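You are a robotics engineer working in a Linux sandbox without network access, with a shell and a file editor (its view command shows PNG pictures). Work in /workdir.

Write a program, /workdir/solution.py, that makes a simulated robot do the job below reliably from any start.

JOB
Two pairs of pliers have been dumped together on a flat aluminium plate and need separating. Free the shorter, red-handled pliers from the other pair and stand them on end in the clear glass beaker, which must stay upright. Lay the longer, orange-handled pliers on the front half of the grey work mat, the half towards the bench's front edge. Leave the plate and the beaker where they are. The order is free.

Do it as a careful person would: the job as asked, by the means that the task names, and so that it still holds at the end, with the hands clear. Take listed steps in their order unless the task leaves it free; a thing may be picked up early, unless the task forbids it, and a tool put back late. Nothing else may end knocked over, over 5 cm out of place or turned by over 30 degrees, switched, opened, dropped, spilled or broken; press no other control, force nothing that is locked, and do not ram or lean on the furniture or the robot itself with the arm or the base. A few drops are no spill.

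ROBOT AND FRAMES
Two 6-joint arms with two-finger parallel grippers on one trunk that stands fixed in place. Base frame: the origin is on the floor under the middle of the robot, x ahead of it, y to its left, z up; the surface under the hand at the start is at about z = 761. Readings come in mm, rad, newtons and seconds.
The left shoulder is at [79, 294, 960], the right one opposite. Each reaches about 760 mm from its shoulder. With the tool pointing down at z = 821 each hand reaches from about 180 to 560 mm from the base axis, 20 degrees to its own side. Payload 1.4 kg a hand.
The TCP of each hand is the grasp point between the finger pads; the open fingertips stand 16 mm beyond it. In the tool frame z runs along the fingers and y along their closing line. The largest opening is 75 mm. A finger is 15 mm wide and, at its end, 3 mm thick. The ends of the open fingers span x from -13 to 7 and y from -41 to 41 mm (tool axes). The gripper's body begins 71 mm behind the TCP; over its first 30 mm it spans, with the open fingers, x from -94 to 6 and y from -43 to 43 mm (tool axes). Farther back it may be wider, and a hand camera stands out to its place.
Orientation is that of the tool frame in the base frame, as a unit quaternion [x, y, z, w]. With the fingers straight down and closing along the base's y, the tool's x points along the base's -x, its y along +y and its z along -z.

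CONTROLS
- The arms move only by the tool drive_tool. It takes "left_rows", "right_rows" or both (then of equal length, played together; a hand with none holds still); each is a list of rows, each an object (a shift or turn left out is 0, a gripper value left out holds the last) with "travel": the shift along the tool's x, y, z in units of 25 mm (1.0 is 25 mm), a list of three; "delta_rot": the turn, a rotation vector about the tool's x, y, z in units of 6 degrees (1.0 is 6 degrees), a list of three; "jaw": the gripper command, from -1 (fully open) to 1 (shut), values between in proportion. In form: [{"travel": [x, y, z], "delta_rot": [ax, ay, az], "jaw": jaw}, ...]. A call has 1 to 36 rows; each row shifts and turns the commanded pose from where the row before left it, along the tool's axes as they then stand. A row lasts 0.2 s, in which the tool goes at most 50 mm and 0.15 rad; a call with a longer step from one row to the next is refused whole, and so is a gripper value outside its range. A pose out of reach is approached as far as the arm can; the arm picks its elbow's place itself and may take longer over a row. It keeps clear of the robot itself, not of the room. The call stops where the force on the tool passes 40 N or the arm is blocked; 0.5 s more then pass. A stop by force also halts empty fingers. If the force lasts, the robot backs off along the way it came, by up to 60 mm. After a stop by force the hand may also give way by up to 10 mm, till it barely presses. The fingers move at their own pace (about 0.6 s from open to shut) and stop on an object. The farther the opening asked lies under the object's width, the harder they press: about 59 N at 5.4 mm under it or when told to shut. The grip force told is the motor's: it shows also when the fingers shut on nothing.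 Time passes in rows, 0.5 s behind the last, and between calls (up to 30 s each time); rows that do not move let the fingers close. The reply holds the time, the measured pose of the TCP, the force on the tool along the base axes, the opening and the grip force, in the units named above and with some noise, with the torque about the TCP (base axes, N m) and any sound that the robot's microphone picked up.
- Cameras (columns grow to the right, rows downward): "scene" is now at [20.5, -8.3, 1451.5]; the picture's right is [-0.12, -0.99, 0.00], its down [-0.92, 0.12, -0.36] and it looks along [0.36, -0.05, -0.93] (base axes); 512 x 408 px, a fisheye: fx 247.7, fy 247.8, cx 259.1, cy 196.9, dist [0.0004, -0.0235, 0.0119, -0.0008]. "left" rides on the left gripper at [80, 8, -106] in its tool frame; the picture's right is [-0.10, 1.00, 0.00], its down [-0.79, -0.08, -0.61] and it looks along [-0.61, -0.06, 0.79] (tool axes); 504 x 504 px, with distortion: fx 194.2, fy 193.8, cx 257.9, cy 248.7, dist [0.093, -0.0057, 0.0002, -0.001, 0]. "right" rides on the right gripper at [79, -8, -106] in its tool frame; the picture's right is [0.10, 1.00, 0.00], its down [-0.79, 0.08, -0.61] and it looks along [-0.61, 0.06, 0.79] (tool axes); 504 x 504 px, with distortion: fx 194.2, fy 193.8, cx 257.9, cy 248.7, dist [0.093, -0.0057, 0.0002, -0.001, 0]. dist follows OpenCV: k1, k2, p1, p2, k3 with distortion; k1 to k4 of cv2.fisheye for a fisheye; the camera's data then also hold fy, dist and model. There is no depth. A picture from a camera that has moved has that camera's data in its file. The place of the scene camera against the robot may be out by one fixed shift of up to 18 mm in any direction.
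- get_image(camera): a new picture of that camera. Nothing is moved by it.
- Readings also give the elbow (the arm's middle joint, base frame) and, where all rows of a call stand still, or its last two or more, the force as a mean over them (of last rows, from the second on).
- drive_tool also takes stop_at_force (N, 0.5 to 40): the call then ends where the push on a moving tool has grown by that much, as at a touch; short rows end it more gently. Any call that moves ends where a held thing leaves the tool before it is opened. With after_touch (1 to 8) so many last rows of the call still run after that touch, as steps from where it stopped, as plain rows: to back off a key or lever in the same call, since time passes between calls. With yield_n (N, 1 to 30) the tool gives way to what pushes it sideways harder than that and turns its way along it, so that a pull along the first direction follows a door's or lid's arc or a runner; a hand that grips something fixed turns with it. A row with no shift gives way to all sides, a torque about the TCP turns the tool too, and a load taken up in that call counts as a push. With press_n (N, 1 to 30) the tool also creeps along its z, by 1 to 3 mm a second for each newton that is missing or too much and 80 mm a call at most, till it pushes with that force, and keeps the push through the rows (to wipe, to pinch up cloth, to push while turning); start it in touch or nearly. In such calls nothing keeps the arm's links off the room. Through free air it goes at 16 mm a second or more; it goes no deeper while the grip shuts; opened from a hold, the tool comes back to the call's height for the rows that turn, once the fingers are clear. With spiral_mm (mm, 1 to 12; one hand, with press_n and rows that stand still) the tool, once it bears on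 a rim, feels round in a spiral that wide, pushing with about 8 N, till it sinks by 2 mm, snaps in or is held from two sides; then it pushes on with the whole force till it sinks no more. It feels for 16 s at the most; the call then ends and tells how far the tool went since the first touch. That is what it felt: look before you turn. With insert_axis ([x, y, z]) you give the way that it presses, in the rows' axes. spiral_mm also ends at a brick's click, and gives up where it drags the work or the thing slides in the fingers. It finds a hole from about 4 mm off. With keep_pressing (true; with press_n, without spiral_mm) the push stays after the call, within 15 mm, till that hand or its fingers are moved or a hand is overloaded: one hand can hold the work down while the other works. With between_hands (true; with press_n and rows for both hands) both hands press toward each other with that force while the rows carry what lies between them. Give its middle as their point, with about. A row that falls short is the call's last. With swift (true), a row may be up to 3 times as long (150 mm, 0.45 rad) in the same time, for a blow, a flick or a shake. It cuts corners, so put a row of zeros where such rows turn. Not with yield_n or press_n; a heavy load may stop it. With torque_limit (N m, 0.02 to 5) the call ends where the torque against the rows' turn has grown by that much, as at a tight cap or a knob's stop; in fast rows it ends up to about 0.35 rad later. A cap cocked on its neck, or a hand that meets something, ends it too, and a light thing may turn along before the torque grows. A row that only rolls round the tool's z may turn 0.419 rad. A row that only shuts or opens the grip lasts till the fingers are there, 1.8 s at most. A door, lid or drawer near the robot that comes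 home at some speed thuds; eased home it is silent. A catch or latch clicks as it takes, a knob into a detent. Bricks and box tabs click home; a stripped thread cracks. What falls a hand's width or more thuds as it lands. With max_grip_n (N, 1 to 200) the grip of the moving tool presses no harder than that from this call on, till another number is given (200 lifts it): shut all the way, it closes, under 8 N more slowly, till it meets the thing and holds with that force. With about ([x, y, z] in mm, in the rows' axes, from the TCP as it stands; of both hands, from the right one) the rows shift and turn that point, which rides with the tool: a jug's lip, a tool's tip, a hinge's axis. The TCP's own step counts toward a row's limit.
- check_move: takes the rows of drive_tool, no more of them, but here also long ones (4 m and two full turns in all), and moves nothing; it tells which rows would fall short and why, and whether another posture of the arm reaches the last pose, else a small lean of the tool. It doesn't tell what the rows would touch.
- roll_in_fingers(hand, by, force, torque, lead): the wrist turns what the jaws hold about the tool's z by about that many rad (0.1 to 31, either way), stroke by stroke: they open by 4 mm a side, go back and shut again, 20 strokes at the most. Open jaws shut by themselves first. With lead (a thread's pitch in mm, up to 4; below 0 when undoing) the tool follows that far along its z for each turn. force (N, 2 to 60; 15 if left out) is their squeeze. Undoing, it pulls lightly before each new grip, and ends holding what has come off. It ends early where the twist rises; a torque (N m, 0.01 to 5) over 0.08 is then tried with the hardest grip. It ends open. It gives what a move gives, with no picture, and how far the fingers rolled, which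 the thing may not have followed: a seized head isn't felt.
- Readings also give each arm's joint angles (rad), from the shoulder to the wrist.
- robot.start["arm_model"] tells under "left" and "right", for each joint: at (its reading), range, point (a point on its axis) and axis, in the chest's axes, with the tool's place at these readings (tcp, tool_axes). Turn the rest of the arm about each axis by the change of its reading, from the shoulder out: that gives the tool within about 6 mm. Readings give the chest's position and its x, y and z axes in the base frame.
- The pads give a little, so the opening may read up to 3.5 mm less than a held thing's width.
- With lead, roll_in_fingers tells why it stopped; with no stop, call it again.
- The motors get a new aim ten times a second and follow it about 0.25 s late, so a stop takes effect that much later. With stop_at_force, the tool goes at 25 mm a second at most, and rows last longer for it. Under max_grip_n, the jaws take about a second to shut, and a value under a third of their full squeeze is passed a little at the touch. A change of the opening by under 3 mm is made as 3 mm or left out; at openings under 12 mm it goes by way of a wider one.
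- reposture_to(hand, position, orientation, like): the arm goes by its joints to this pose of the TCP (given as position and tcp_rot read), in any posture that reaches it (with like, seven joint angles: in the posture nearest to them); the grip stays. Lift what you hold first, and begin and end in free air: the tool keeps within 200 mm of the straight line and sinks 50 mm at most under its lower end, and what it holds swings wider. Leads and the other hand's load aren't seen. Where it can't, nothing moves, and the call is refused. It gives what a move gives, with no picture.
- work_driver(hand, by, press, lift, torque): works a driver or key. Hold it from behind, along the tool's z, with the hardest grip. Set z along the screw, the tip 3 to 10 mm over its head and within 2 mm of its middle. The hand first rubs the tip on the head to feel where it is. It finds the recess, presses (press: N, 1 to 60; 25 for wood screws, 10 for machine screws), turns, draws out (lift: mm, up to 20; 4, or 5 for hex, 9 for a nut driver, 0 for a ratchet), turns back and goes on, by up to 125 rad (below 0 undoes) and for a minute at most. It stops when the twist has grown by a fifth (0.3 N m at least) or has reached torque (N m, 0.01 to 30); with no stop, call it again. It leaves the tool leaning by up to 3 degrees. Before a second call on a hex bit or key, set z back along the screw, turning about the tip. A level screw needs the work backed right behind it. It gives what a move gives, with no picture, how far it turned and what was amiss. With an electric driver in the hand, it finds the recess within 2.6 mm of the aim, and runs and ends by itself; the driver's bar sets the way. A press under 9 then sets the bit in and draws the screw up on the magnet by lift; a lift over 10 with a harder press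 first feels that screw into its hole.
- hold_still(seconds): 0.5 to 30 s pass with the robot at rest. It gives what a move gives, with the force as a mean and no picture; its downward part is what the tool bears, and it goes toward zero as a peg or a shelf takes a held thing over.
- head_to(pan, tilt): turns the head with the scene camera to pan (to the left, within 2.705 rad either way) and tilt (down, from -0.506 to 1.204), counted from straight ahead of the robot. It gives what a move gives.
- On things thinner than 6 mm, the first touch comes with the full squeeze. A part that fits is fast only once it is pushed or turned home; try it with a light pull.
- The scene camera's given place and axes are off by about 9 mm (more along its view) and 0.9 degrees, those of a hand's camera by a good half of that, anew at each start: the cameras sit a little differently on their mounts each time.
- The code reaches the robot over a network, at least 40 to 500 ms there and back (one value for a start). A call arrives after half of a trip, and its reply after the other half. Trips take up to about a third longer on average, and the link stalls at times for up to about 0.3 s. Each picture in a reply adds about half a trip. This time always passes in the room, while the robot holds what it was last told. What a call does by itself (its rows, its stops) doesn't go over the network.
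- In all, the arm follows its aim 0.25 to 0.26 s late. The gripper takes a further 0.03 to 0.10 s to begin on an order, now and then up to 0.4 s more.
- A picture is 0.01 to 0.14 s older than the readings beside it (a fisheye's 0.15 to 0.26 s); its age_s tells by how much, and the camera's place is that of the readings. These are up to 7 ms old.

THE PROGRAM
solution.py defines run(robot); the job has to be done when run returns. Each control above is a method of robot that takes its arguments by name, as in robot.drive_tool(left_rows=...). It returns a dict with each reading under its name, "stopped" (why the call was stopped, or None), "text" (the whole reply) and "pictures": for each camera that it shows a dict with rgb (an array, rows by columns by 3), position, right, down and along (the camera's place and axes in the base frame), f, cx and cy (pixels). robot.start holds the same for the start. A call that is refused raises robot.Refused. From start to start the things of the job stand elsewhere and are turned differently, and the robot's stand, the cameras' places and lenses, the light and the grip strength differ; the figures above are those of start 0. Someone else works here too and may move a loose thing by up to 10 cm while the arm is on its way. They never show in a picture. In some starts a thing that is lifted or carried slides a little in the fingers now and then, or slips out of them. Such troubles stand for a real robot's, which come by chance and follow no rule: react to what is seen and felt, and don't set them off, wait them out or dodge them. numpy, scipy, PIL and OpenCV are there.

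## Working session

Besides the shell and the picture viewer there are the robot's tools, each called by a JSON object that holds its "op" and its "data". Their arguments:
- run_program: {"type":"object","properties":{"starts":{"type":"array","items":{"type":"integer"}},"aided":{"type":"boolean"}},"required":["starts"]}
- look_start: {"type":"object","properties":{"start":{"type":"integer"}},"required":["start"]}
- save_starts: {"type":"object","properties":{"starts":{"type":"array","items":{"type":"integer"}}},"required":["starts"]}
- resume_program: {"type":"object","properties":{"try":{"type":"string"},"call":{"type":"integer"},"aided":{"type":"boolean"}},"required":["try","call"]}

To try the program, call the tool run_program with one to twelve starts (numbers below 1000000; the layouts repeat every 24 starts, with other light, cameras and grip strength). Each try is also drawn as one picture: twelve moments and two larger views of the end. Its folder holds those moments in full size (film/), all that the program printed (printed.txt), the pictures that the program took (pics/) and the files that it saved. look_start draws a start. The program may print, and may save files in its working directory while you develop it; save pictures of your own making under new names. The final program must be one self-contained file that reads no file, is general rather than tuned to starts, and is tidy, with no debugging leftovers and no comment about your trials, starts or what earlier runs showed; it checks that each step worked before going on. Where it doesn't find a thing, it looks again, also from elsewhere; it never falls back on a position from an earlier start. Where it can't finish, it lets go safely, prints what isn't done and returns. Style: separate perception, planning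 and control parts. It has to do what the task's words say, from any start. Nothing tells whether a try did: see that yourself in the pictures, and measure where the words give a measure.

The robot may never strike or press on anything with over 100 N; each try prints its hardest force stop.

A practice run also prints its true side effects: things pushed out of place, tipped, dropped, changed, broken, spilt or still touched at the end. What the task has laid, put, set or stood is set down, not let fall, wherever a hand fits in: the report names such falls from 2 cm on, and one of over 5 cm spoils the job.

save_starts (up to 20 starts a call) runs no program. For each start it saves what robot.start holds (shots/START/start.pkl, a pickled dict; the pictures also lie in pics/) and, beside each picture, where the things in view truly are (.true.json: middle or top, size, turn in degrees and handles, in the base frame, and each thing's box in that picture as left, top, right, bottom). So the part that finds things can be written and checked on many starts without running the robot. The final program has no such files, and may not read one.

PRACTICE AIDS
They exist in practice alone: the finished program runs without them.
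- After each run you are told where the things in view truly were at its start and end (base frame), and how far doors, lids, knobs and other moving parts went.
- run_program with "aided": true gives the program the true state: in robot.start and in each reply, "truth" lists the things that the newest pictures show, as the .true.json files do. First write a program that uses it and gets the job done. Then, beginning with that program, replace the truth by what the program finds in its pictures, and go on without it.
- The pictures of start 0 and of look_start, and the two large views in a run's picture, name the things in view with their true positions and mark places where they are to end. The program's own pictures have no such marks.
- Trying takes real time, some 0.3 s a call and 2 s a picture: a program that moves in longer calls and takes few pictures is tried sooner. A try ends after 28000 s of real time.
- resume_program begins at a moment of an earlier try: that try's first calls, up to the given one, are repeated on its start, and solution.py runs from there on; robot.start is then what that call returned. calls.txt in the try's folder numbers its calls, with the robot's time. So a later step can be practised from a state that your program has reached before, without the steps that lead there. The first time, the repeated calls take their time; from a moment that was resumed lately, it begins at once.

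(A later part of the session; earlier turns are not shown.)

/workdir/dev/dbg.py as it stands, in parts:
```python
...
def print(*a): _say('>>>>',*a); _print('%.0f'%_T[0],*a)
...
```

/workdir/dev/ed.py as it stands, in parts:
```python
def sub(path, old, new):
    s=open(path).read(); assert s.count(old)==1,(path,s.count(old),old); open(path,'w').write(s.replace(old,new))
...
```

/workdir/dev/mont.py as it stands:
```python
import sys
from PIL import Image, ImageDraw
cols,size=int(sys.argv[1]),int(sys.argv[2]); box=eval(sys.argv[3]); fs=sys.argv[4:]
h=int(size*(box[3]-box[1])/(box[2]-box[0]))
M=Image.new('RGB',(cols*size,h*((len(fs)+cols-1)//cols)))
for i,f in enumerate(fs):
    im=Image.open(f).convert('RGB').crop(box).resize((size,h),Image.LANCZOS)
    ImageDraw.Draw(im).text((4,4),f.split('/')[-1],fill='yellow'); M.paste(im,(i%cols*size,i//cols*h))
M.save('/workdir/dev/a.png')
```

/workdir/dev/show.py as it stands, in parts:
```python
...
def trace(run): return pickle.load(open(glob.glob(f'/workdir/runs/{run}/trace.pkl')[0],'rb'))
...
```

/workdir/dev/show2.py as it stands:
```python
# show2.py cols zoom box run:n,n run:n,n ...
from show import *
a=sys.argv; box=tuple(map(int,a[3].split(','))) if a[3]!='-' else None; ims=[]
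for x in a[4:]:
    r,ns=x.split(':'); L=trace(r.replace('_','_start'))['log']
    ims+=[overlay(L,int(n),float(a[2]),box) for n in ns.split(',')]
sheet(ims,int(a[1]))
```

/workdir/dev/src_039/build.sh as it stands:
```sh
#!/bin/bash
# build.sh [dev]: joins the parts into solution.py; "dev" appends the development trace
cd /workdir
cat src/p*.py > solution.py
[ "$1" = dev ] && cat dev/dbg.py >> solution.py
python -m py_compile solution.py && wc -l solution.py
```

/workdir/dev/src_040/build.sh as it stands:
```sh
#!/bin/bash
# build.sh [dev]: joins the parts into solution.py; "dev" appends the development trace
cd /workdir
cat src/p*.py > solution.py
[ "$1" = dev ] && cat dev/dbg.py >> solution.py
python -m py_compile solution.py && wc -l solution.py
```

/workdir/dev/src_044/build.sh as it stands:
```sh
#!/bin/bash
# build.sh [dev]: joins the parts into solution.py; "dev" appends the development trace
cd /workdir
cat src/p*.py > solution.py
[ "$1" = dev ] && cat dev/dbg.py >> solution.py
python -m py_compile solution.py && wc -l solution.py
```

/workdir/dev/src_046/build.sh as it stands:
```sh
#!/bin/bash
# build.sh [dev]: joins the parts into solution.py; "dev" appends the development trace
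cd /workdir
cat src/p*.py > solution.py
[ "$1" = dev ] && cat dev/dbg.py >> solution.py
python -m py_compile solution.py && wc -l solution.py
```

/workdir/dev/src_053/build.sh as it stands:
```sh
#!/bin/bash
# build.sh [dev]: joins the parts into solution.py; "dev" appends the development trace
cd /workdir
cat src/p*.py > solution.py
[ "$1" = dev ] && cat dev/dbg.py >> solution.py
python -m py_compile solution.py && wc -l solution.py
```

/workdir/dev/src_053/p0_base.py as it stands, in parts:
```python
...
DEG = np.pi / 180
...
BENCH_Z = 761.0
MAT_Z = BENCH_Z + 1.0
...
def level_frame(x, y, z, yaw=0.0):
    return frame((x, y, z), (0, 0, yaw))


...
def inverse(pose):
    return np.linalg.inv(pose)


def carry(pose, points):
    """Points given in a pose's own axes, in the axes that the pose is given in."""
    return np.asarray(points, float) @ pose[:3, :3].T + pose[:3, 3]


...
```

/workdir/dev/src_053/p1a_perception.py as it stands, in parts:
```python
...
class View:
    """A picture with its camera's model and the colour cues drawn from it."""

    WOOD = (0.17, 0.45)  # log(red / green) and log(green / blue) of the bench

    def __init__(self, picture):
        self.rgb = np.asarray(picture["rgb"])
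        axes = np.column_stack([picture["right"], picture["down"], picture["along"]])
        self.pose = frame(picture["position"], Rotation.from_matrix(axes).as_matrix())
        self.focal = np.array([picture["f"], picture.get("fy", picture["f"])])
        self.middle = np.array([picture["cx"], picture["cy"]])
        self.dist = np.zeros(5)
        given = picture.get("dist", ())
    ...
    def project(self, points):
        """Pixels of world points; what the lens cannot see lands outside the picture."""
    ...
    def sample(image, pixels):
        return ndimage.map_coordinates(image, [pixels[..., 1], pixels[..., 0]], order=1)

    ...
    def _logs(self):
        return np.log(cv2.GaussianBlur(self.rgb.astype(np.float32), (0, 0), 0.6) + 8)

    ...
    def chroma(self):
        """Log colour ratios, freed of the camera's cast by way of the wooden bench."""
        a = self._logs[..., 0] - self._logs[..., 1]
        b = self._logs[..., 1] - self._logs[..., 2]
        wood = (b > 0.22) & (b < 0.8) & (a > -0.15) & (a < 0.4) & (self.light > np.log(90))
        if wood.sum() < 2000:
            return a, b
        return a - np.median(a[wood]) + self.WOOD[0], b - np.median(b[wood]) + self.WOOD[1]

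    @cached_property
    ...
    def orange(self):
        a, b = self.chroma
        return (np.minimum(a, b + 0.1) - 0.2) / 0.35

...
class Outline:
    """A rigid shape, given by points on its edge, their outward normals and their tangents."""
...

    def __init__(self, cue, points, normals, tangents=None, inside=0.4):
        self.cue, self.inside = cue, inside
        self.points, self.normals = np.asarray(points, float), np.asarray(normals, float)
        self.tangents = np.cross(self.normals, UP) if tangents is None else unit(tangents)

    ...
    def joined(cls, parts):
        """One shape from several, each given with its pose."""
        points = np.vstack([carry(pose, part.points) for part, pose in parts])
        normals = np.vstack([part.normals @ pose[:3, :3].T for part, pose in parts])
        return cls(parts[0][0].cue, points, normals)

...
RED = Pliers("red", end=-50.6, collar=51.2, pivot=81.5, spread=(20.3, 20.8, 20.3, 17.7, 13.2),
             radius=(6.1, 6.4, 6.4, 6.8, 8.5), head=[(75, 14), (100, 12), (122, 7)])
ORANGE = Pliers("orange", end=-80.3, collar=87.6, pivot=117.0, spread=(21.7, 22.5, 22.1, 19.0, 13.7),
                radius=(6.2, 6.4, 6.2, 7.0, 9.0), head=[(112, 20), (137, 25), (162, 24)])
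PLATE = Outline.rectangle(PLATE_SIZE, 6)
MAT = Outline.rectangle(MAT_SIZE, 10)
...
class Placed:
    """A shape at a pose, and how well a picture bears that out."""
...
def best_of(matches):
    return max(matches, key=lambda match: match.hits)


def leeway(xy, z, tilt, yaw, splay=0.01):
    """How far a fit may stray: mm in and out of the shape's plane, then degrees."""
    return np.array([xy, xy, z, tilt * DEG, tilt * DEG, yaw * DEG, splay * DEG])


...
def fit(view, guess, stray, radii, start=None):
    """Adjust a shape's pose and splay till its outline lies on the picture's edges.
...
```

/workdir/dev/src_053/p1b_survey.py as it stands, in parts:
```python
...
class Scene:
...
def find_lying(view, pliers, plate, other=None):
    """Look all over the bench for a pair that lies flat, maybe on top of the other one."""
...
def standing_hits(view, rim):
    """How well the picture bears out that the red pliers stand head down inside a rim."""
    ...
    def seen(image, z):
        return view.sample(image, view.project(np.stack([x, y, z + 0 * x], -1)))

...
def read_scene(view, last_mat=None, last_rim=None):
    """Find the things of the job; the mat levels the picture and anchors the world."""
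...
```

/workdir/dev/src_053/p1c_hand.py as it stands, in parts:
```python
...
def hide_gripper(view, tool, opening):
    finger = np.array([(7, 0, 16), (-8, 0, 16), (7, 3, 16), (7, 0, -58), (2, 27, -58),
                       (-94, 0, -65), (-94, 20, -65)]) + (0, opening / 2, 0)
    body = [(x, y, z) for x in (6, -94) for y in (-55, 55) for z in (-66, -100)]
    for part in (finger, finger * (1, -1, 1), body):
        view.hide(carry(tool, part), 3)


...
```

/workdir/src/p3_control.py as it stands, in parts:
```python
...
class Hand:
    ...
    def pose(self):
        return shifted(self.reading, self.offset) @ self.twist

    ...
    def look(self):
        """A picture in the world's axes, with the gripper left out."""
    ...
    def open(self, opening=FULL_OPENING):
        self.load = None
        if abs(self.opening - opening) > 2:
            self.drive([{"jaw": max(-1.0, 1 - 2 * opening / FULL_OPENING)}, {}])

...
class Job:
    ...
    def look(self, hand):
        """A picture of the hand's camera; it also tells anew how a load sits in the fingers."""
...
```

```bash
cd /workdir && sed -E 's/ +/ /g' runs/056_start125/trace.txt | grep -v "sweep\|move to" | cut -c1-170 | head -48; python dev/show2.py 3 1 - 056_125:4,5,7,8,10,11
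```

```text
129.9 standing 63
129.9 #3 SCENE plate [363.5 71.6] rim [ 329.8 -143.2] stands True {'orange': [354, 114, 775, -88, 11, 94]}
129.9 PICK orange ['handles'] ('0.30', 'left', 82, -1, -10, 0.0, 74)
129.9 PICK orange ['head'] ('0.50', 'left', 88, -1, -9, 0.0, 75)
142.4 #4 tie d [-3. 0.6 0.4] offset [-3. 0.6 0.4] twist [0.1 4.6 2. ]
142.4 #4 near 67/69 [353. 114.4 777.2] [-88.6 -0.5 -0.1] splay 11.4
142.4 PICK orange ['handles'] ('0.30', 'left', 82, -1, -10, 0.0, 74)
142.4 PICK orange ['head'] ('0.50', 'left', 88, -1, -9, -0.0, 75)
145.3 #5 tie d [-0.4 -2.1 -0.6] offset [-3.4 -1.5 -0.2] twist [0.3 5.2 2. ]
145.3 #5 near FAILED 9/64 [353.7 108. 776.5] [-88.6 0. -0. ] splay 11.5
145.3 >>>> Setback: the orange pliers are not where they were.
156.3 standing 67
156.3 #6 SCENE plate [363.7 71.3] rim [ 329.8 -143.6] stands True {'orange': [354, 114, 775, -88, 11, 94]}
156.3 PICK orange ['handles'] ('0.30', 'left', 82, -1, -10, 0.0, 74)
156.3 PICK orange ['head'] ('0.40', 'left', 88, -1, -9, 0.0, 75)
169.0 #7 tie d [-0.3 -0.9 -0. ] offset [-3.2 -0.4 0.3] twist [-0. 4.7 2. ]
169.0 #7 near 64/69 [353.1 113.7 777.3] [-88.5 -0.6 0.1] splay 11.4
169.0 PICK orange ['handles'] ('0.30', 'left', 82, -1, -10, 0.0, 74)
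169.0 PICK orange ['head'] ('0.40', 'left', 88, -1, -9, 0.0, 75)
173.3 #8 tie d [-1. -1.9 -0.9] offset [-4.3 -2.3 -0.6] twist [-0.2 5.3 2. ]
173.3 #8 near FAILED 8/61 [352.5 110.9 776.6] [-88.8 -0. -0. ] splay 11.5
173.3 >>>> Setback: the orange pliers are not where they were.
184.1 standing 71
184.1 #9 SCENE plate [363.6 71.3] rim [ 329.8 -143.4] stands True {'orange': [354, 114, 775, -88, 11, 94]}
184.1 PICK orange ['handles', 'finish'] ('0.30', 'left', 82, -1, -10, 0.0, 74)
196.9 #10 tie d [1.2 0.8 0.1] offset [-2.1 0.5 0.4] twist [0.7 4.7 1.8]
196.9 #10 near 65/72 [352.9 114.1 777.2] [-88.4 -0.5 0. ] splay 11.4
196.9 PICK orange ['handles', 'finish'] ('0.30', 'left', 82, -1, -10, 0.0, 74)
201.2 #11 tie d [-1.3 -2.7 -1. ] offset [-3.4 -2.2 -0.5] twist [0.3 5.3 1.8]
201.2 #11 near FAILED 9/64 [352.5 111. 776.6] [-88.7 -0. 0. ] splay 11.6
201.2 >>>> Setback: the orange pliers are not where they were.
212.1 standing 69
212.1 #12 SCENE plate [363.4 71.5] rim [ 329.6 -143.2] stands True {'orange': [354, 114, 775, -88, 11, 94]}
212.1 PICK orange ['handles'] ('0.30', 'left', 82, -1, -10, 0.0, 74)
212.1 PICK orange ['head'] ('0.16', 'left', 88, -1, -9, 0.0, 75)
225.0 #13 tie d [-0.1 1.7 0.1] offset [-2.2 2.2 0.6] twist [0.7 4.3 1.8]
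225.0 #13 near 64/72 [353. 114.9 777.3] [-88.4 -0.6 0.1] splay 11.4
225.0 PICK orange ['handles'] ('0.30', 'left', 82, -1, -10, 0.0, 74)
225.0 PICK orange ['head'] ('0.16', 'left', 88, -1, -9, 0.0, 75)
228.0 #14 tie d [-1.4 -3.3 -0.9] offset [-3.5 -1.2 -0.4] twist [0.4 5.1 1.9]
228.0 #14 near FAILED 7/64 [352.5 112.1 776.6] [-89.1 -0. -0. ] splay 11.5
228.0 >>>> Setback: the orange pliers are not where they were.
239.0 standing 69
239.0 #15 SCENE plate [363.5 71.6] rim [ 329.8 -143.2] stands True {'orange': [354, 114, 775, -88, 11, 94]}
239.0 PICK orange ['handles'] ('0.16', 'left', 82, -1, -10, 0.0, 74)
239.0 PICK orange ['head'] ('0.16', 'left', 88, -1, -9, 0.0, 75)
252.1 #16 tie d [ 0.1 -1.6 -0.5] offset [-2. 0.5 0.1] twist [0.7 4.7 1.9]
252.1 #16 near 66/72 [353. 114.5 777.3] [-88.5 -0.6 0. ] splay 11.4
```

View /workdir/dev/a.png

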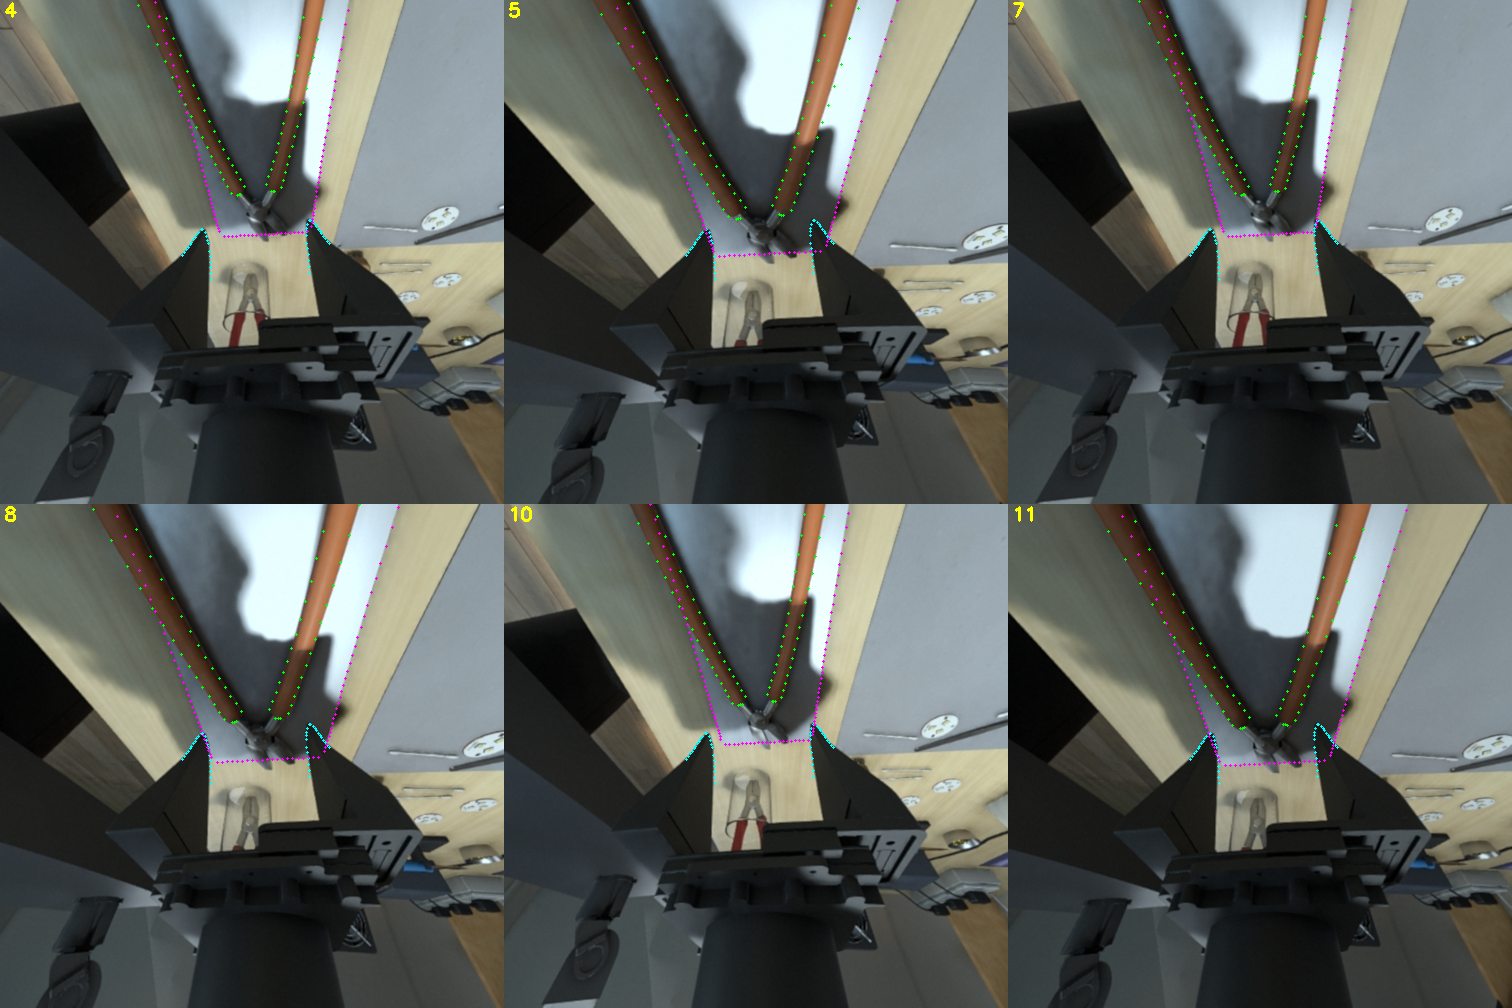

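```bash
cd /workdir/dev && cat > t_wb.py <<'EOF'
from show import *
L=trace('056_start125')['log']
for n in (3,4,5,8):
    e=[x for x in L if x['n']==n][0]; v=View(e['pic'])
    a=v._logs[...,0]-v._logs[...,1]; b=v._logs[...,1]-v._logs[...,2]
    wood=(b>0.22)&(b<0.8)&(a>-0.15)&(a<0.4)&(v.light>np.log(90))
    print(n,wood.sum(),np.median(a[wood]).round(3),np.median(b[wood]).round(3))
    if n==5:
        for name,(x,y) in dict(handle_lit=(325,60),handle_dark=(150,70),handle_dark2=(290,190),wood=(400,100),woodshade=(100,130),plate=(250,60),mat=(460,150)).items(): print('  ',name,v.rgb[y,x],a[y,x].round(2),b[y,x].round(2),'orange',v.orange[y,x].round(2))
EOF
python t_wb.py
```

```text
3 44647 0.156 0.255
4 3425 0.159 0.291
5 4042 0.341 0.295
   handle_lit [193 136 100] 0.33 0.29 orange -0.11
   handle_dark [68 40 23] 0.46 0.44 orange 0.24
   handle_dark2 [68 42 26] 0.41 0.39 orange 0.11
   wood [195 190 155] 0.02 0.2 orange -1.0
   woodshade [109 117 105] -0.06 0.1 orange -1.24
   plate [214 238 250] -0.1 -0.05 orange -1.35
   mat [147 159 167] -0.07 -0.04 orange -1.27
8 4223 0.34 0.297
```

```bash
cd /workdir; cat > dev/t_wb2.py <<'EOF'
import sys,pickle,glob,os
exec(''.join(open(f).read() for f in sorted(glob.glob('/workdir/src/p*.py'))))
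out=[];seen=set()
for run in sorted(glob.glob('/workdir/runs/0[2-5]*'),reverse=True):
    s=run.split('start')[1]
    if s in seen or not os.path.exists(run+'/trace.pkl'): continue
    seen.add(s)
    log=pickle.load(open(run+'/trace.pkl','rb'))['log']; sc=None
    for e in log:
        if e['kind']=='scene' and e['scene'] and e['scene']['plate'] is not None: sc=e['scene']
        if sc is None or e['kind'] not in('scene','look'): continue
        v=View(e['pic']); v.pose=e['pose']
        if e['kind']=='look': hide_gripper(v,e['tool'],e['opening'])
        x,y=np.meshgrid(np.r_[-105:-80:4,76:96:4],np.arange(-330,330,6.))
        Pl=sc['plate']; pts=np.stack([x+Pl[0,3],y+Pl[1,3],BENCH_Z+0*x],-1).reshape(-1,3)
        px=v.project(pts); ok=v.sample(v.open,px)>.99
        a=v.sample(v._logs[...,0]-v._logs[...,1],px)[ok]; b=v.sample(v._logs[...,1]-v._logs[...,2],px)[ok]; l=v.sample(v.light,px)[ok]
        if len(l)<60: continue
        lit=l>np.percentile(l,60)
        mp=carry(sc['mat'],np.stack([*np.meshgrid(np.arange(-170,-100,8.),np.arange(-280,280,10.)),np.zeros((56,9))],-1).reshape(-1,3)); px=v.project(mp); ok=v.sample(v.open,px)>.99
        g=[np.median(v.sample(c,px)[ok]) if ok.sum()>30 else np.nan for c in (v._logs[...,0]-v._logs[...,1],v._logs[...,1]-v._logs[...,2])]
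        out.append(dict(run=os.path.basename(run),n=e['n'],cam=e.get('side','scene'),wood=(np.median(a[lit]),np.median(b[lit])),grey=g,light=np.exp(np.median(l[lit])),rgb=v.rgb[::2,::2].copy()))
pickle.dump(out,open('/workdir/dev/wb.pkl','wb'))
np.set_printoptions(precision=2,suppress=True)
print(len(out),len(seen))
for cam in('scene','left','right'):
    W=np.array([o['wood'] for o in out if o['cam']==cam]); G=np.array([o['grey'] for o in out if o['cam']==cam])
    print(cam,len(W))
    for nm,x in (('wood a',W[:,0]),('wood b',W[:,1]),('wood b-a',W[:,1]-W[:,0]),('grey a',G[:,0]),('grey b',G[:,1]),('d a',W[:,0]-G[:,0]),('d b',W[:,1]-G[:,1])): print('  ',nm,np.nanpercentile(x,[0,1,5,25,50,75,95,99,100]))
EOF
time python dev/t_wb2.py
```

```text
2243 84
scene 390
   wood a [0.02 0.03 0.04 0.08 0.1  0.12 0.15 0.18 0.18]
   wood b [0.16 0.16 0.17 0.21 0.23 0.25 0.27 0.29 0.31]
   wood b-a [0.07 0.07 0.08 0.11 0.12 0.15 0.17 0.19 0.19]
   grey a [-0.05 -0.03 -0.02  0.01  0.03  0.05  0.08  0.1   0.11]
   grey b [-0.05 -0.05 -0.04 -0.    0.02  0.04  0.07  0.08  0.11]
   d a [-0.07 -0.06  0.03  0.07  0.08  0.08  0.09  0.09  0.09]
   d b [0.17 0.18 0.19 0.2  0.21 0.21 0.22 0.23 0.24]
left 1737
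   wood a [-0.05 -0.02  0.03  0.08  0.1   0.13  0.16  0.17  0.2 ]
   wood b [-0.05  0.12  0.16  0.21  0.23  0.26  0.3   0.33  0.39]
   wood b-a [-0.06  0.05  0.08  0.11  0.13  0.15  0.18  0.21  0.24]
   grey a [-0.09 -0.08 -0.02  0.02  0.03  0.06  0.09  0.11  0.14]
   grey b [-0.07 -0.06 -0.04  0.    0.03  0.05  0.08  0.12  0.16]
   d a [-0.07 -0.02  0.02  0.06  0.07  0.08  0.1   0.11  0.11]
   d b [-0.02  0.12  0.16  0.19  0.21  0.22  0.25  0.26  0.28]
right 116
   wood a [0.   0.   0.02 0.09 0.11 0.12 0.13 0.14 0.14]
   wood b [0.16 0.17 0.17 0.22 0.24 0.25 0.26 0.26 0.27]
   wood b-a [0.07 0.07 0.07 0.1  0.13 0.16 0.22 0.23 0.24]
   grey a [-0.02  0.    0.02  0.02  0.02  0.04  0.06  0.06  0.07]
   grey b [-0.06 -0.06 -0.06  0.    0.01  0.04  0.06  0.07  0.08]
   d a [-0.02 -0.02  0.01  0.05  0.06  0.09  0.1   0.13  0.16]
   d b [0.16 0.17 0.18 0.21 0.23 0.24 0.25 0.25 0.3 ]
real	0m49.408s
user	0m36.795s
sys	0m3.892s
```

```bash
cd /workdir && cat > dev/t_wb3.py <<'EOF'
import pickle,numpy as np,cv2
np.set_printoptions(precision=3,suppress=True,linewidth=200)
D=pickle.load(open('/workdir/dev/wb.pkl','rb'))
from PIL import Image
for f in ('091_left','085_left','069_scene'): D.append(dict(run='125',n=f,cam=f[4:],grey=(-0.07,-0.04) if 'left' in f else (np.nan,np.nan),rgb=np.array(Image.open('/workdir/runs/055_start125/pics/%s.png'%f))[::2,::2,:3]))
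def old(a,b,l):
    w=(b>0.22)&(b<0.8)&(a>-0.15)&(a<0.4)&(l>np.log(90))
    return (np.median(a[w]),np.median(b[w]),w.sum()*4) if w.sum()>500 else (0.17,0.45,w.sum()*4)
def new(a,b,l):
    w=(b>0.14)&(b<0.5)&(a>-0.1)&(a<0.25)&(b-a>0.04)&(l>np.log(90))
    return (np.median(a[w]),np.median(b[w]),w.sum()*4) if w.sum()>500 else (0.10,0.25,w.sum()*4)
R=[]
for o in D:
    lg=np.log(cv2.GaussianBlur(o['rgb'].astype(np.float32),(0,0),0.5)+8); a=lg[...,0]-lg[...,1]; b=lg[...,1]-lg[...,2]; l=lg.mean(-1)
    R.append([*old(a,b,l),*new(a,b,l),*o['grey']])
R=np.array(R); q=[0,0.5,2,10,50,90,98,99.5,100]
for cam in ('scene','hand'):
    m=np.array([(o['cam']=='scene')==(cam=='scene') for o in D]); r=R[m]
    print(cam)
    for nm,x in (('old n',r[:,2]),('new n',r[:,5]),('old a-grey',r[:,0]-r[:,6]),('new a-grey',r[:,3]-r[:,6]),('old b-grey',r[:,1]-r[:,7]),('new b-grey',r[:,4]-r[:,7]),('new-old a',r[:,3]-r[:,0]),('new-old b',r[:,4]-r[:,1])): print('  %-11s'%nm,np.nanpercentile(x,q))
print(R[-3:])
bad=np.argsort(-np.abs(R[:,3]-R[:,0]))[:12]
for i in bad: print(D[i]['run'],D[i]['n'],R[i])
EOF
python dev/t_wb3.py
```

```text
scene
  old n       [18724.  18847.2 19615.2 35212.  46872.  58516.  63417.6 67059.8 67260. ]
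  new n       [39044.  39422.4 41444.8 47664.  56228.  66288.  71481.6 72427.4 72708. ]
  old a-grey  [0.076 0.082 0.084 0.091 0.098 0.111 0.12  0.125 0.125]
  new a-grey  [0.069 0.072 0.076 0.084 0.093 0.104 0.11  0.113 0.114]
  old b-grey  [0.229 0.241 0.245 0.251 0.265 0.276 0.288 0.29  0.29 ]
  new b-grey  [0.218 0.228 0.232 0.24  0.253 0.265 0.273 0.276 0.276]
  new-old a   [-0.016 -0.016 -0.015 -0.012 -0.006 -0.003 -0.002 -0.002 -0.002]
  new-old b   [-0.036 -0.036 -0.035 -0.018 -0.01  -0.005 -0.004 -0.003 -0.003]
hand
  old n       [   264.      650.16   1616.96  11616.    46336.    80803.2   98950.56 121747.88 135924.  ]
  new n       [ 10800.    17839.44  26264.64  40833.6   68192.    98368.8  121385.28 141659.76 147140.  ]
  old a-grey  [-0.022  0.012  0.032  0.061  0.083  0.102  0.213  0.385  0.431]
  new a-grey  [-0.023  0.002  0.019  0.046  0.075  0.091  0.098  0.102  0.138]
  old b-grey  [0.116 0.152 0.176 0.209 0.232 0.26  0.487 0.504 0.518]
  new b-grey  [0.101 0.121 0.145 0.189 0.219 0.239 0.252 0.259 0.273]
  new-old a   [-0.335 -0.317 -0.122 -0.03  -0.007 -0.002 -0.001 -0.     0.018]
  new-old b   [-0.288 -0.282 -0.266 -0.045 -0.013 -0.003 -0.001 -0.     0.002]
[[    0.351     0.303  3772.        0.022     0.184 33544.       -0.07     -0.04 ]
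 [    0.174     0.279  2656.        0.024     0.183 31748.       -0.07     -0.04 ]
 [    0.156     0.254 44588.        0.142     0.241 53060.          nan       nan]]
056_start125 19 [    0.358     0.319  3236.        0.023     0.185 30872.       -0.073    -0.041]
044_start59 59 [    0.369     0.28   5552.        0.038     0.159 45472.       -0.013    -0.043]
056_start125 14 [    0.352     0.301  3568.        0.023     0.184 33032.       -0.07     -0.04 ]
056_start125 11 [    0.351     0.304  3368.        0.022     0.184 33620.       -0.071    -0.039]
125 091_left [    0.351     0.303  3772.        0.022     0.184 33544.       -0.07     -0.04 ]
056_start125 17 [    0.349     0.302  3784.        0.022     0.184 34032.       -0.071    -0.039]
044_start59 60 [    0.368     0.276  6036.        0.046     0.164 44200.       -0.014    -0.038]
056_start125 5 [    0.343     0.296  4032.        0.022     0.183 34164.       -0.071    -0.039]
056_start125 8 [    0.341     0.298  4268.        0.022     0.184 34208.       -0.071    -0.039]
044_start59 62 [    0.368     0.272  5756.        0.051     0.163 38304.       -0.014    -0.035]
044_start59 61 [    0.367     0.267  5584.        0.052     0.163 38284.       -0.012    -0.032]
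044_start59 57 [    0.373     0.258  2064.        0.069     0.181 33524.       -0.016    -0.049]
```

```bash
cd /workdir && cp -r src dev/src_055 && python - <<'EOF'
exec(open('dev/ed.py').read())
sub('src/p1a_perception.py','''    WOOD = (0.17, 0.45)  # log(red / green) and log(green / blue) of the bench
''','''    # The bench's log(red / green) and log(green / blue): as cameras show it, and as the cues expect it.
    USUAL_WOOD = (0.10, 0.25)
    WOOD = (0.165, 0.44)
''')
sub('src/p1a_perception.py','''        wood = (b > 0.22) & (b < 0.8) & (a > -0.15) & (a < 0.4) & (self.light > np.log(90))
        if wood.sum() < 2000:
            return a, b
        return a - np.median(a[wood]) + self.WOOD[0], b - np.median(b[wood]) + self.WOOD[1]
''','''        wood = (b > 0.14) & (b < 0.5) & (a > -0.1) & (a < 0.25) & (b - a > 0.04) & (self.light > np.log(90))
        seen = (np.median(a[wood]), np.median(b[wood])) if wood.sum() > 2000 else self.USUAL_WOOD
        return a - seen[0] + self.WOOD[0], b - seen[1] + self.WOOD[1]
''')
sub('src/p1a_perception.py','''        wood = (b > 0.14) & (b < 0.5) & (a > -0.1) & (a < 0.25) & (b - a > 0.04) & (self.light > np.log(90))
''','''        wood = (b > 0.14) & (b < 0.5) & (a > -0.1) & (a < 0.25) & (b - a > 0.04)
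        wood &= self.light > np.log(90)
''')
EOF
awk 'length>105' src/p*.py
cat > dev/t_reg.py <<'EOF'
# t_reg.py SRC OUT : redo the hand-picture fits of the traces with a source version
import sys,pickle,glob,os
exec(''.join(open(f).read() for f in sorted(glob.glob(sys.argv[1]+'/p*.py'))))
def P(p): return Placed(RED if p['cue']=='red' else ORANGE,p['pose'],p['splay'])
out={};seen=set()
for run in sorted(glob.glob('/workdir/runs/0[2-5]*'),reverse=True):
    s=run.split('start')[1]
    if s in seen or not os.path.exists(run+'/trace.pkl'): continue
    seen.add(s); log=pickle.load(open(run+'/trace.pkl','rb'))['log']; sc=None; done=set()
    for e in log:
        k=e['kind']
        if k=='scene' and e['scene']: sc=e['scene']
        if k=='look': v=View(e['pic']); v.pose=e['pose']; hide_gripper(v,e['tool'],e['opening']); look=e
        if k not in('near','plate','ground','held') or (k,e['n']) in done: continue
        done.add((k,e['n'])); v.pose=e['pose']
        if k in('near','held'): m=fit(v,P(e['m']),leeway(4,2,2,3,1),(4,2,2))
        elif k=='plate': m=fit(v,Placed(PLATE,e['m']['pose']),leeway(5,5,2,2),(4,2,2))
        else:
            spot=level_frame(*look['tool'][:2,3],MAT_Z)
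            parts=[(sh,inverse(spot)@po) for sh,po in((MAT,sc['mat']),(PLATE,sc['plate'])) if po is not None]
            m=best_of([fit(v,Placed(Outline.joined(parts),spot),leeway(6,6,3,3),(f,10,5,3,2)) for f in (10,18)])
        out[os.path.basename(run),k,e['n']]=(m.hits,m.visible,m.pose)
pickle.dump(out,open(sys.argv[2],'wb'))
EOF
export OMP_NUM_THREADS=1 OPENBLAS_NUM_THREADS=1; (python dev/t_reg.py dev/src_055 dev/reg_old.pkl &  python dev/t_reg.py src dev/reg_new.pkl; wait); cat > dev/t_cmp.py <<'EOF'
import pickle,numpy as np
A,B=(pickle.load(open('/workdir/dev/reg_%s.pkl'%x,'rb')) for x in('old','new'))
for k in('near','held','plate','ground'):
    K=[x for x in A if x[1]==k]; d=np.array([B[x][0]-A[x][0] for x in K]); p=np.array([np.linalg.norm(A[x][2][:3,3]-B[x][2][:3,3]) for x in K])
    print(k,len(K),'dhits',np.percentile(d,[0,1,5,50,95,99,100]),'mean %.2f'%d.mean(),'dpos',np.percentile(p,[50,95,99,100]).round(2))
    print('   worst',[(K[i][0],K[i][2],A[K[i]][0],B[K[i]][0],B[K[i]][1]) for i in np.argsort(d)[:5]])
EOF
python dev/t_cmp.py
```

```text
near 1061 dhits [-3. -1.  0.  0.  0.  5. 77.] mean 0.35 dpos [0.   0.02 0.79 5.16]
   worst [('035_start30', 111, 64, 61, 70), ('035_start63', 16, 87, 84, 90), ('030_start40', 18, 77, 75, 83), ('039_start81', 26, 73, 71, 75), ('044_start59', 13, 85, 83, 94)]
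held 1004 dhits [-4. -2. -1.  0.  1.  4. 43.] mean 0.16 dpos [ 0.    0.18  1.18 10.17]
   worst [('035_start34', 18, 58, 54, 66), ('031_start49', 13, 51, 48, 64), ('031_start58', 13, 43, 40, 64), ('044_start59', 41, 57, 54, 66), ('020_start1', 13, 58, 55, 64)]
plate 942 dhits [-10.  -4.  -2.   0.   1.   3.   6.] mean -0.15 dpos [0.   0.31 0.87 1.99]
   worst [('020_start11', 16, 92, 82, 94), ('040_start90', 20, 42, 34, 63), ('020_start11', 10, 90, 83, 94), ('056_start125', 8, 53, 48, 66), ('023_start46', 14, 57, 52, 60)]
ground 727 dhits [-17.  -7.  -2.   0.   1.   5.  33.] mean -0.20 dpos [0.01 1.01 4.12 7.92]
   worst [('020_start11', 20, 134, 117, 142), ('039_start76', 20, 60, 48, 103), ('035_start34', 36, 118, 109, 137), ('031_start56', 20, 95, 86, 147), ('044_start59', 22, 104, 96, 114)]
```

```bash
cd /workdir && grep -n "inside" src/p*.py | cut -c1-150; export OMP_NUM_THREADS=1 OPENBLAS_NUM_THREADS=1; rm -rf /tmp/v1 /tmp/v2; cp -r src /tmp/v1; cp -r src /tmp/v2; sed -i 's/tangents=None, inside=0.4/tangents=None, inside=0.34/' /tmp/v1/p1a*.py; sed -i 's/tangents=None, inside=0.4/tangents=None, inside=0.28/' /tmp/v2/p1a*.py; (python dev/t_reg.py /tmp/v1 dev/reg_v1.pkl & python dev/t_reg.py /tmp/v2 dev/reg_v2.pkl; wait); for v in v1 v2; do cp dev/reg_$v.pkl dev/reg_new.pkl; python dev/t_cmp.py | tail -4; done
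```

```text
src/p1a_perception.py:118:            strength *= np.roll(profile, 8, axis=1) > shape.inside
src/p1a_perception.py:133:    def __init__(self, cue, points, normals, tangents=None, inside=0.4):
src/p1a_perception.py:134:        self.cue, self.inside = cue, inside
src/p1a_perception.py:180:        return cls("dark", points, normals, tangents, inside=-0.3)
src/p1a_perception.py:190:    inside = 0.25
src/p1b_survey.py:63:    on, inside, outside = (view.sample(view.line, view.project(carry(rim, RIM.points * scale)))
src/p1b_survey.py:65:    beside = (inside + outside) / 2
src/p1b_survey.py:88:    """How well the picture bears out that the red pliers stand head down inside a rim."""
src/p2_planning.py:151:    """Where points of these pairs lie on the closing line, and how deep inside a finger's outline."""
src/p2_planning.py:399:        """Poses of the pliers inside a rectangle, rated by their distance from edges and things."""
plate 942 dhits [-3. -2. -1.  0.  2.  4.  9.] mean 0.38 dpos [0.01 0.33 0.82 2.03]
   worst [('056_start125', 8, 53, 50, 66), ('044_start59', 14, 51, 48, 59), ('020_start21', 7, 59, 57, 64), ('039_start77', 16, 100, 98, 108), ('044_start59', 13, 56, 54, 63)]
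ground 727 dhits [-21.    -4.74  -1.     0.     2.     7.48  14.  ] mean 0.24 dpos [ 0.02  1.    3.02 11.74]
   worst [('039_start76', 20, 60, 39, 108), ('044_start59', 59, 61, 42, 113), ('023_start46', 8, 112, 103, 142), ('044_start86', 19, 112, 104, 126), ('031_start57', 8, 117, 110, 175)]
plate 942 dhits [-2. -1.  0.  0.  3.  5. 10.] mean 0.73 dpos [0.02 0.42 0.9  1.86]
   worst [('020_start21', 6, 69, 67, 81), ('044_start59', 17, 23, 21, 80), ('044_start59', 16, 99, 97, 107), ('056_start125', 8, 53, 51, 66), ('035_start30', 7, 60, 59, 65)]
ground 727 dhits [-19.    -4.74  -1.     0.     4.7    9.    16.  ] mean 0.58 dpos [ 0.03  1.1   3.39 14.35]
   worst [('039_start76', 20, 60, 41, 111), ('032_start61', 20, 102, 87, 135), ('044_start59', 59, 61, 46, 112), ('032_start71', 8, 110, 102, 165), ('044_start86', 19, 112, 105, 126)]
```

```bash
cd /workdir && sed -i 's/tangents=None, inside=0.4/tangents=None, inside=0.34/' src/p1a*.py && cat > dev/t_reg2.py <<'EOF'
import sys,pickle,glob,os
exec(''.join(open(f).read() for f in sorted(glob.glob(sys.argv[1]+'/p*.py'))))
out={};seen=set()
for run in sorted(glob.glob('/workdir/runs/0[2-5]*'),reverse=True):
    s=run.split('start')[1]
    if s in seen or not os.path.exists(run+'/trace.pkl'): continue
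    seen.add(s); E=[e for e in pickle.load(open(run+'/trace.pkl','rb'))['log'] if e['kind']=='scene']
    if not E: continue
    e=E[0] if int(s)%2 else E[min(1,len(E)-1)]
    sc=read_scene(View(e['pic']))
    out[os.path.basename(run),e['n']]=sc and dict(mat=sc.mat,plate=sc.plate,rim=sc.rim,stands=sc.red_stands,lying={k.cue:(v.pose,v.hits) for k,v in sc.lying.items()},clutter=len(sc.clutter))
pickle.dump(out,open(sys.argv[2],'wb'))
EOF
export OMP_NUM_THREADS=1 OPENBLAS_NUM_THREADS=1; time (python dev/t_reg2.py dev/src_055 dev/reg2_old.pkl &  python dev/t_reg2.py src dev/reg2_new.pkl; wait); python - <<'EOF'
import pickle,numpy as np
A,B=(pickle.load(open('/workdir/dev/reg2_%s.pkl'%x,'rb')) for x in('old','new'))
d=lambda p,q:(0 if p is None and q is None else 999) if p is None or q is None else np.linalg.norm(p[:3,3]-q[:3,3])
R=[]
for k in A:
    a,b=A[k],B[k]
    if set(a['lying'])!=set(b['lying']) or a['stands']!=b['stands']: print('DIFF',k)
    R.append([d(a[x],b[x]) for x in('mat','plate','rim')]+[max([0]+[d(a['lying'][c][0],b['lying'][c][0]) for c in a['lying'] if c in b['lying']]),b['clutter']/a['clutter']])
print(len(R)); print(np.percentile(R,[0,5,50,95,100],axis=0).round(2))
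EOF
```

```text
84
[[0.   0.   0.   0.   0.92]
 [0.   0.   0.   0.   0.96]
 [0.01 0.02 0.01 0.02 1.  ]
 [0.08 0.1  0.15 0.32 1.03]
 [0.16 0.18 0.24 0.83 1.08]]
real	4m10.969s
user	8m8.577s
sys	0m1.790s
```

```bash
cd /workdir; src/build.sh dev; cd runs/055_start124/pics && ls | grep scene.png | tr '\n' ' ' && python /workdir/dev/mont.py 6 260 "(170,150,380,280)" $(ls *scene.png | sed -n 2,31p)
```

```text
1936 solution.py
000_scene.png 005_scene.png 035_scene.png 078_scene.png 114_scene.png 155_scene.png 194_scene.png 241_scene.png 285_scene.png 331_scene.png 365_scene.png 400_scene.png 439_scene.png 476_scene.png 498_scene.png 521_scene.png 528_scene.png 542_scene.png 598_scene.png 600_scene.png 602_scene.png 633_scene.png 660_scene.png 710_scene.png 
```

{"op": "resume_program", "data": {"try": "055_start125", "call": 78}}

```text
start 125: the program ran to its end; ended at 248 s after 104 calls; force stops 0; side effects: none; picture: runs/057_start125/film.png
truly, at the start (base frame, mm): pliers middle [370.0, 85.0, 789.0], turned -91.0 degrees; beaker top [338.0, -135.0, 765.0], turned 69.0 degrees; water pump pliers middle [370.0, 79.0, 777.0], turned -90.0 degrees; grey work mat top [580.0, 215.0, 762.0], turned -90.0 degrees; lab beaker middle [337.0, -137.0, 808.0], turned 69.0 degrees; aluminium cooling plate middle [370.0, 80.0, 765.0], turned -90.0 degrees; big fan flashlight button middle [540.0, 238.0, 910.0], slid to -0.0 (shut 0.0, open 1.0); big fan flashlight middle [573.0, 228.0, 882.0], turned 73.0 degrees; nail brush middle [510.0, -135.0, 778.0], turned -85.0 degrees; solder spool middle [541.0, -246.0, 782.0], turned -60.0 degrees; cotton swab middle [545.0, -45.0, 764.0], turned -10.0 degrees; big fan flashlight tail cap middle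 [574.0, 228.0, 772.0], turned 73.0 degrees; cotton swab middle [592.0, -144.0, 763.0], turned 4.0 degrees; cotton swab middle [596.0, -122.0, 763.0], turned -3.0 degrees; led board middle [600.0, -35.0, 764.0], turned -90.0 degrees; fine tweezers arm middle [634.0, -54.0, 765.0], turned to -0.0 degrees (shut 0.0, open 2.0)
truly, at the end (base frame, mm): pliers middle [349.0, -134.0, 851.0], turned -171.0 degrees; beaker top [338.0, -136.0, 765.0], turned 69.0 degrees; water pump pliers middle [526.0, 109.0, 770.0], turned -83.0 degrees; grey work mat top [580.0, 215.0, 762.0], turned -90.0 degrees; lab beaker middle [338.0, -137.0, 808.0], turned 69.0 degrees; big fan flashlight middle [573.0, 228.0, 882.0], turned 73.0 degrees; battery pack middle [570.0, 475.0, 816.0], turned 60.0 degrees; battery cell middle [532.0, 556.0, 799.0], turned -90.0 degrees; soldering iron cord middle [543.0, -450.0, 767.0]; solder spool middle [541.0, -246.0, 782.0], turned -60.0 degrees; cell rack middle [515.0, 590.0, 776.0], turned -90.0 degrees; battery cell middle [532.0, 624.0, 799.0], turned -20.0 degrees; soldering iron middle [644.0, -330.0, 807.0], turned 0.0 degrees; aluminium cooling plate middle [370.0, 80.0, 765.0], turned -90.0 degrees; alcohol bottle middle [525.0, -685.0, 830.0], turned -80.0 degrees; nail brush middle [510.0, -135.0, 778.0], turned -85.0 degrees
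truly, parts that move: big fan flashlight button slides from 0 (shut) to 1 (open) mm: -0 at the start, -0 to -0 on the way, -0 at the end; fine tweezers arm turns from 0 (shut) to 2 (open) degrees: -0 at the start, -0 to -0 on the way, -0 at the end; big fan flashlight cooling fan turns from 0 (shut) to 360 (open) degrees: -0 at the start, -0 to -0 on the way, -0 at the end
T 248
```

View /workdir/dev/a.png

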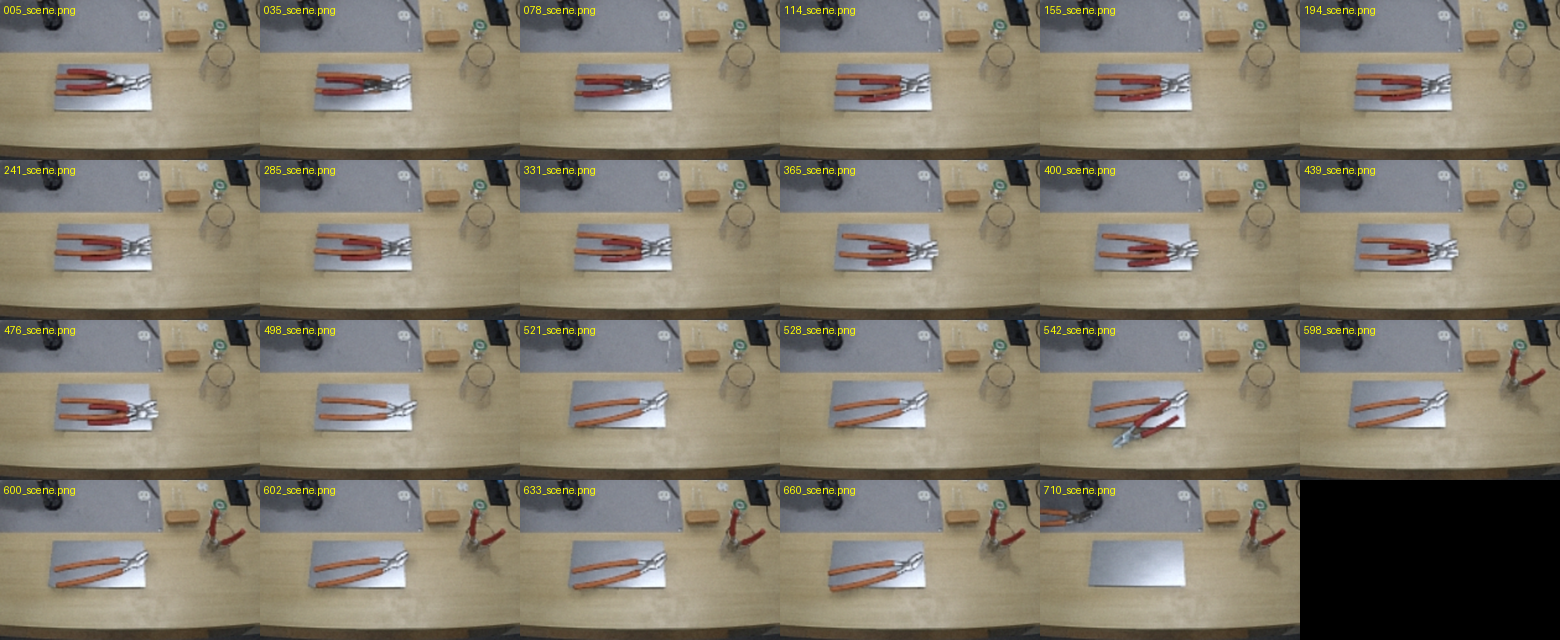

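```bash
cd /workdir && cat runs/055_start124/pics/598_scene.json | head -c 900; cat > dev/t_pic.py <<'EOF'
import sys,json,glob
from PIL import Image
exec(''.join(open(f).read() for f in sorted(glob.glob('/workdir/src/p*.py'))))
np.set_printoptions(precision=1,suppress=True,linewidth=200)
def load(f):
    p=json.load(open(f[:-4]+'.json')); p['rgb']=np.array(Image.open(f).convert('RGB')); return p
EOF
```

```text
{"position": [35.6, 0.0, 1462.5], "right": [-0.0003, -1.0, 0.0], "down": [-0.8685, 0.0002, -0.4958], "along": [0.4958, -0.0001, -0.8685], "f": 247.7, "cx": 259.1, "cy": 196.9, "fy": 247.8, "dist": [0.0004, -0.0235, 0.0119, -0.0008], "model": "fisheye", "age_s": 0.17}
```

```bash
cd /workdir/dev && cat > t_st.py <<'EOF'
from t_pic import *
d='/workdir/runs/055_start124/pics/'
s0=read_scene(View(load(d+'005_scene.png'))); print(s0.rim[:3,3])
for n in (598,600,602,633,660,710):
    v=View(load(d+'%03d_scene.png'%n)); sc=read_scene(v,s0.mat,s0.rim)
    red=find_lying(v,RED,sc.plate,sc.lying.get(ORANGE))
    x, y = np.mgrid[-140:141:2, -140:141:2]
    r = v.sample(v.red, v.project(carry(sc.rim, np.stack([x, y, 12 + 0 * x], -1)))) > 0.2
    print(n,'rim',sc.rim[:2,3],'stands',sc.red_stands,standing_hits(v,sc.rim),'lying',red and (red.hits,red.visible,red.pose[:3,3],round(red.splay/DEG)),'median',np.median(x[r]),np.median(y[r]),r.sum())
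EOF
python t_st.py; python mont.py 3 400 "(300,140,390,230)" ../runs/055_start124/pics/{598,602,710}_scene.png
```

```text
[ 394.1 -267.5  854.5]
598 rim [ 394.1 -267.5] stands True 83 lying (82, 94, array([ 468.1, -322.3,  769.1]), 13) median 2.0 2.0 343
600 rim [ 394.1 -267.5] stands True 83 lying (82, 94, array([ 468.2, -322.3,  769.1]), 13) median 2.0 2.0 355
602 rim [ 394.1 -267.5] stands True 86 lying (82, 94, array([ 468.3, -322.8,  769.2]), 13) median 2.0 2.0 351
633 rim [ 394.1 -267.5] stands True 86 lying (84, 94, array([ 467.3, -321.6,  769.2]), 13) median 2.0 2.0 359
660 rim [ 394.1 -267.5] stands True 84 lying (81, 94, array([ 468.4, -322.9,  769.2]), 13) median 2.0 2.0 348
710 rim [ 394.1 -267.5] stands False 86 lying (87, 94, array([ 467.2, -321.2,  769.2]), 13) median 2.0 2.0 346
```

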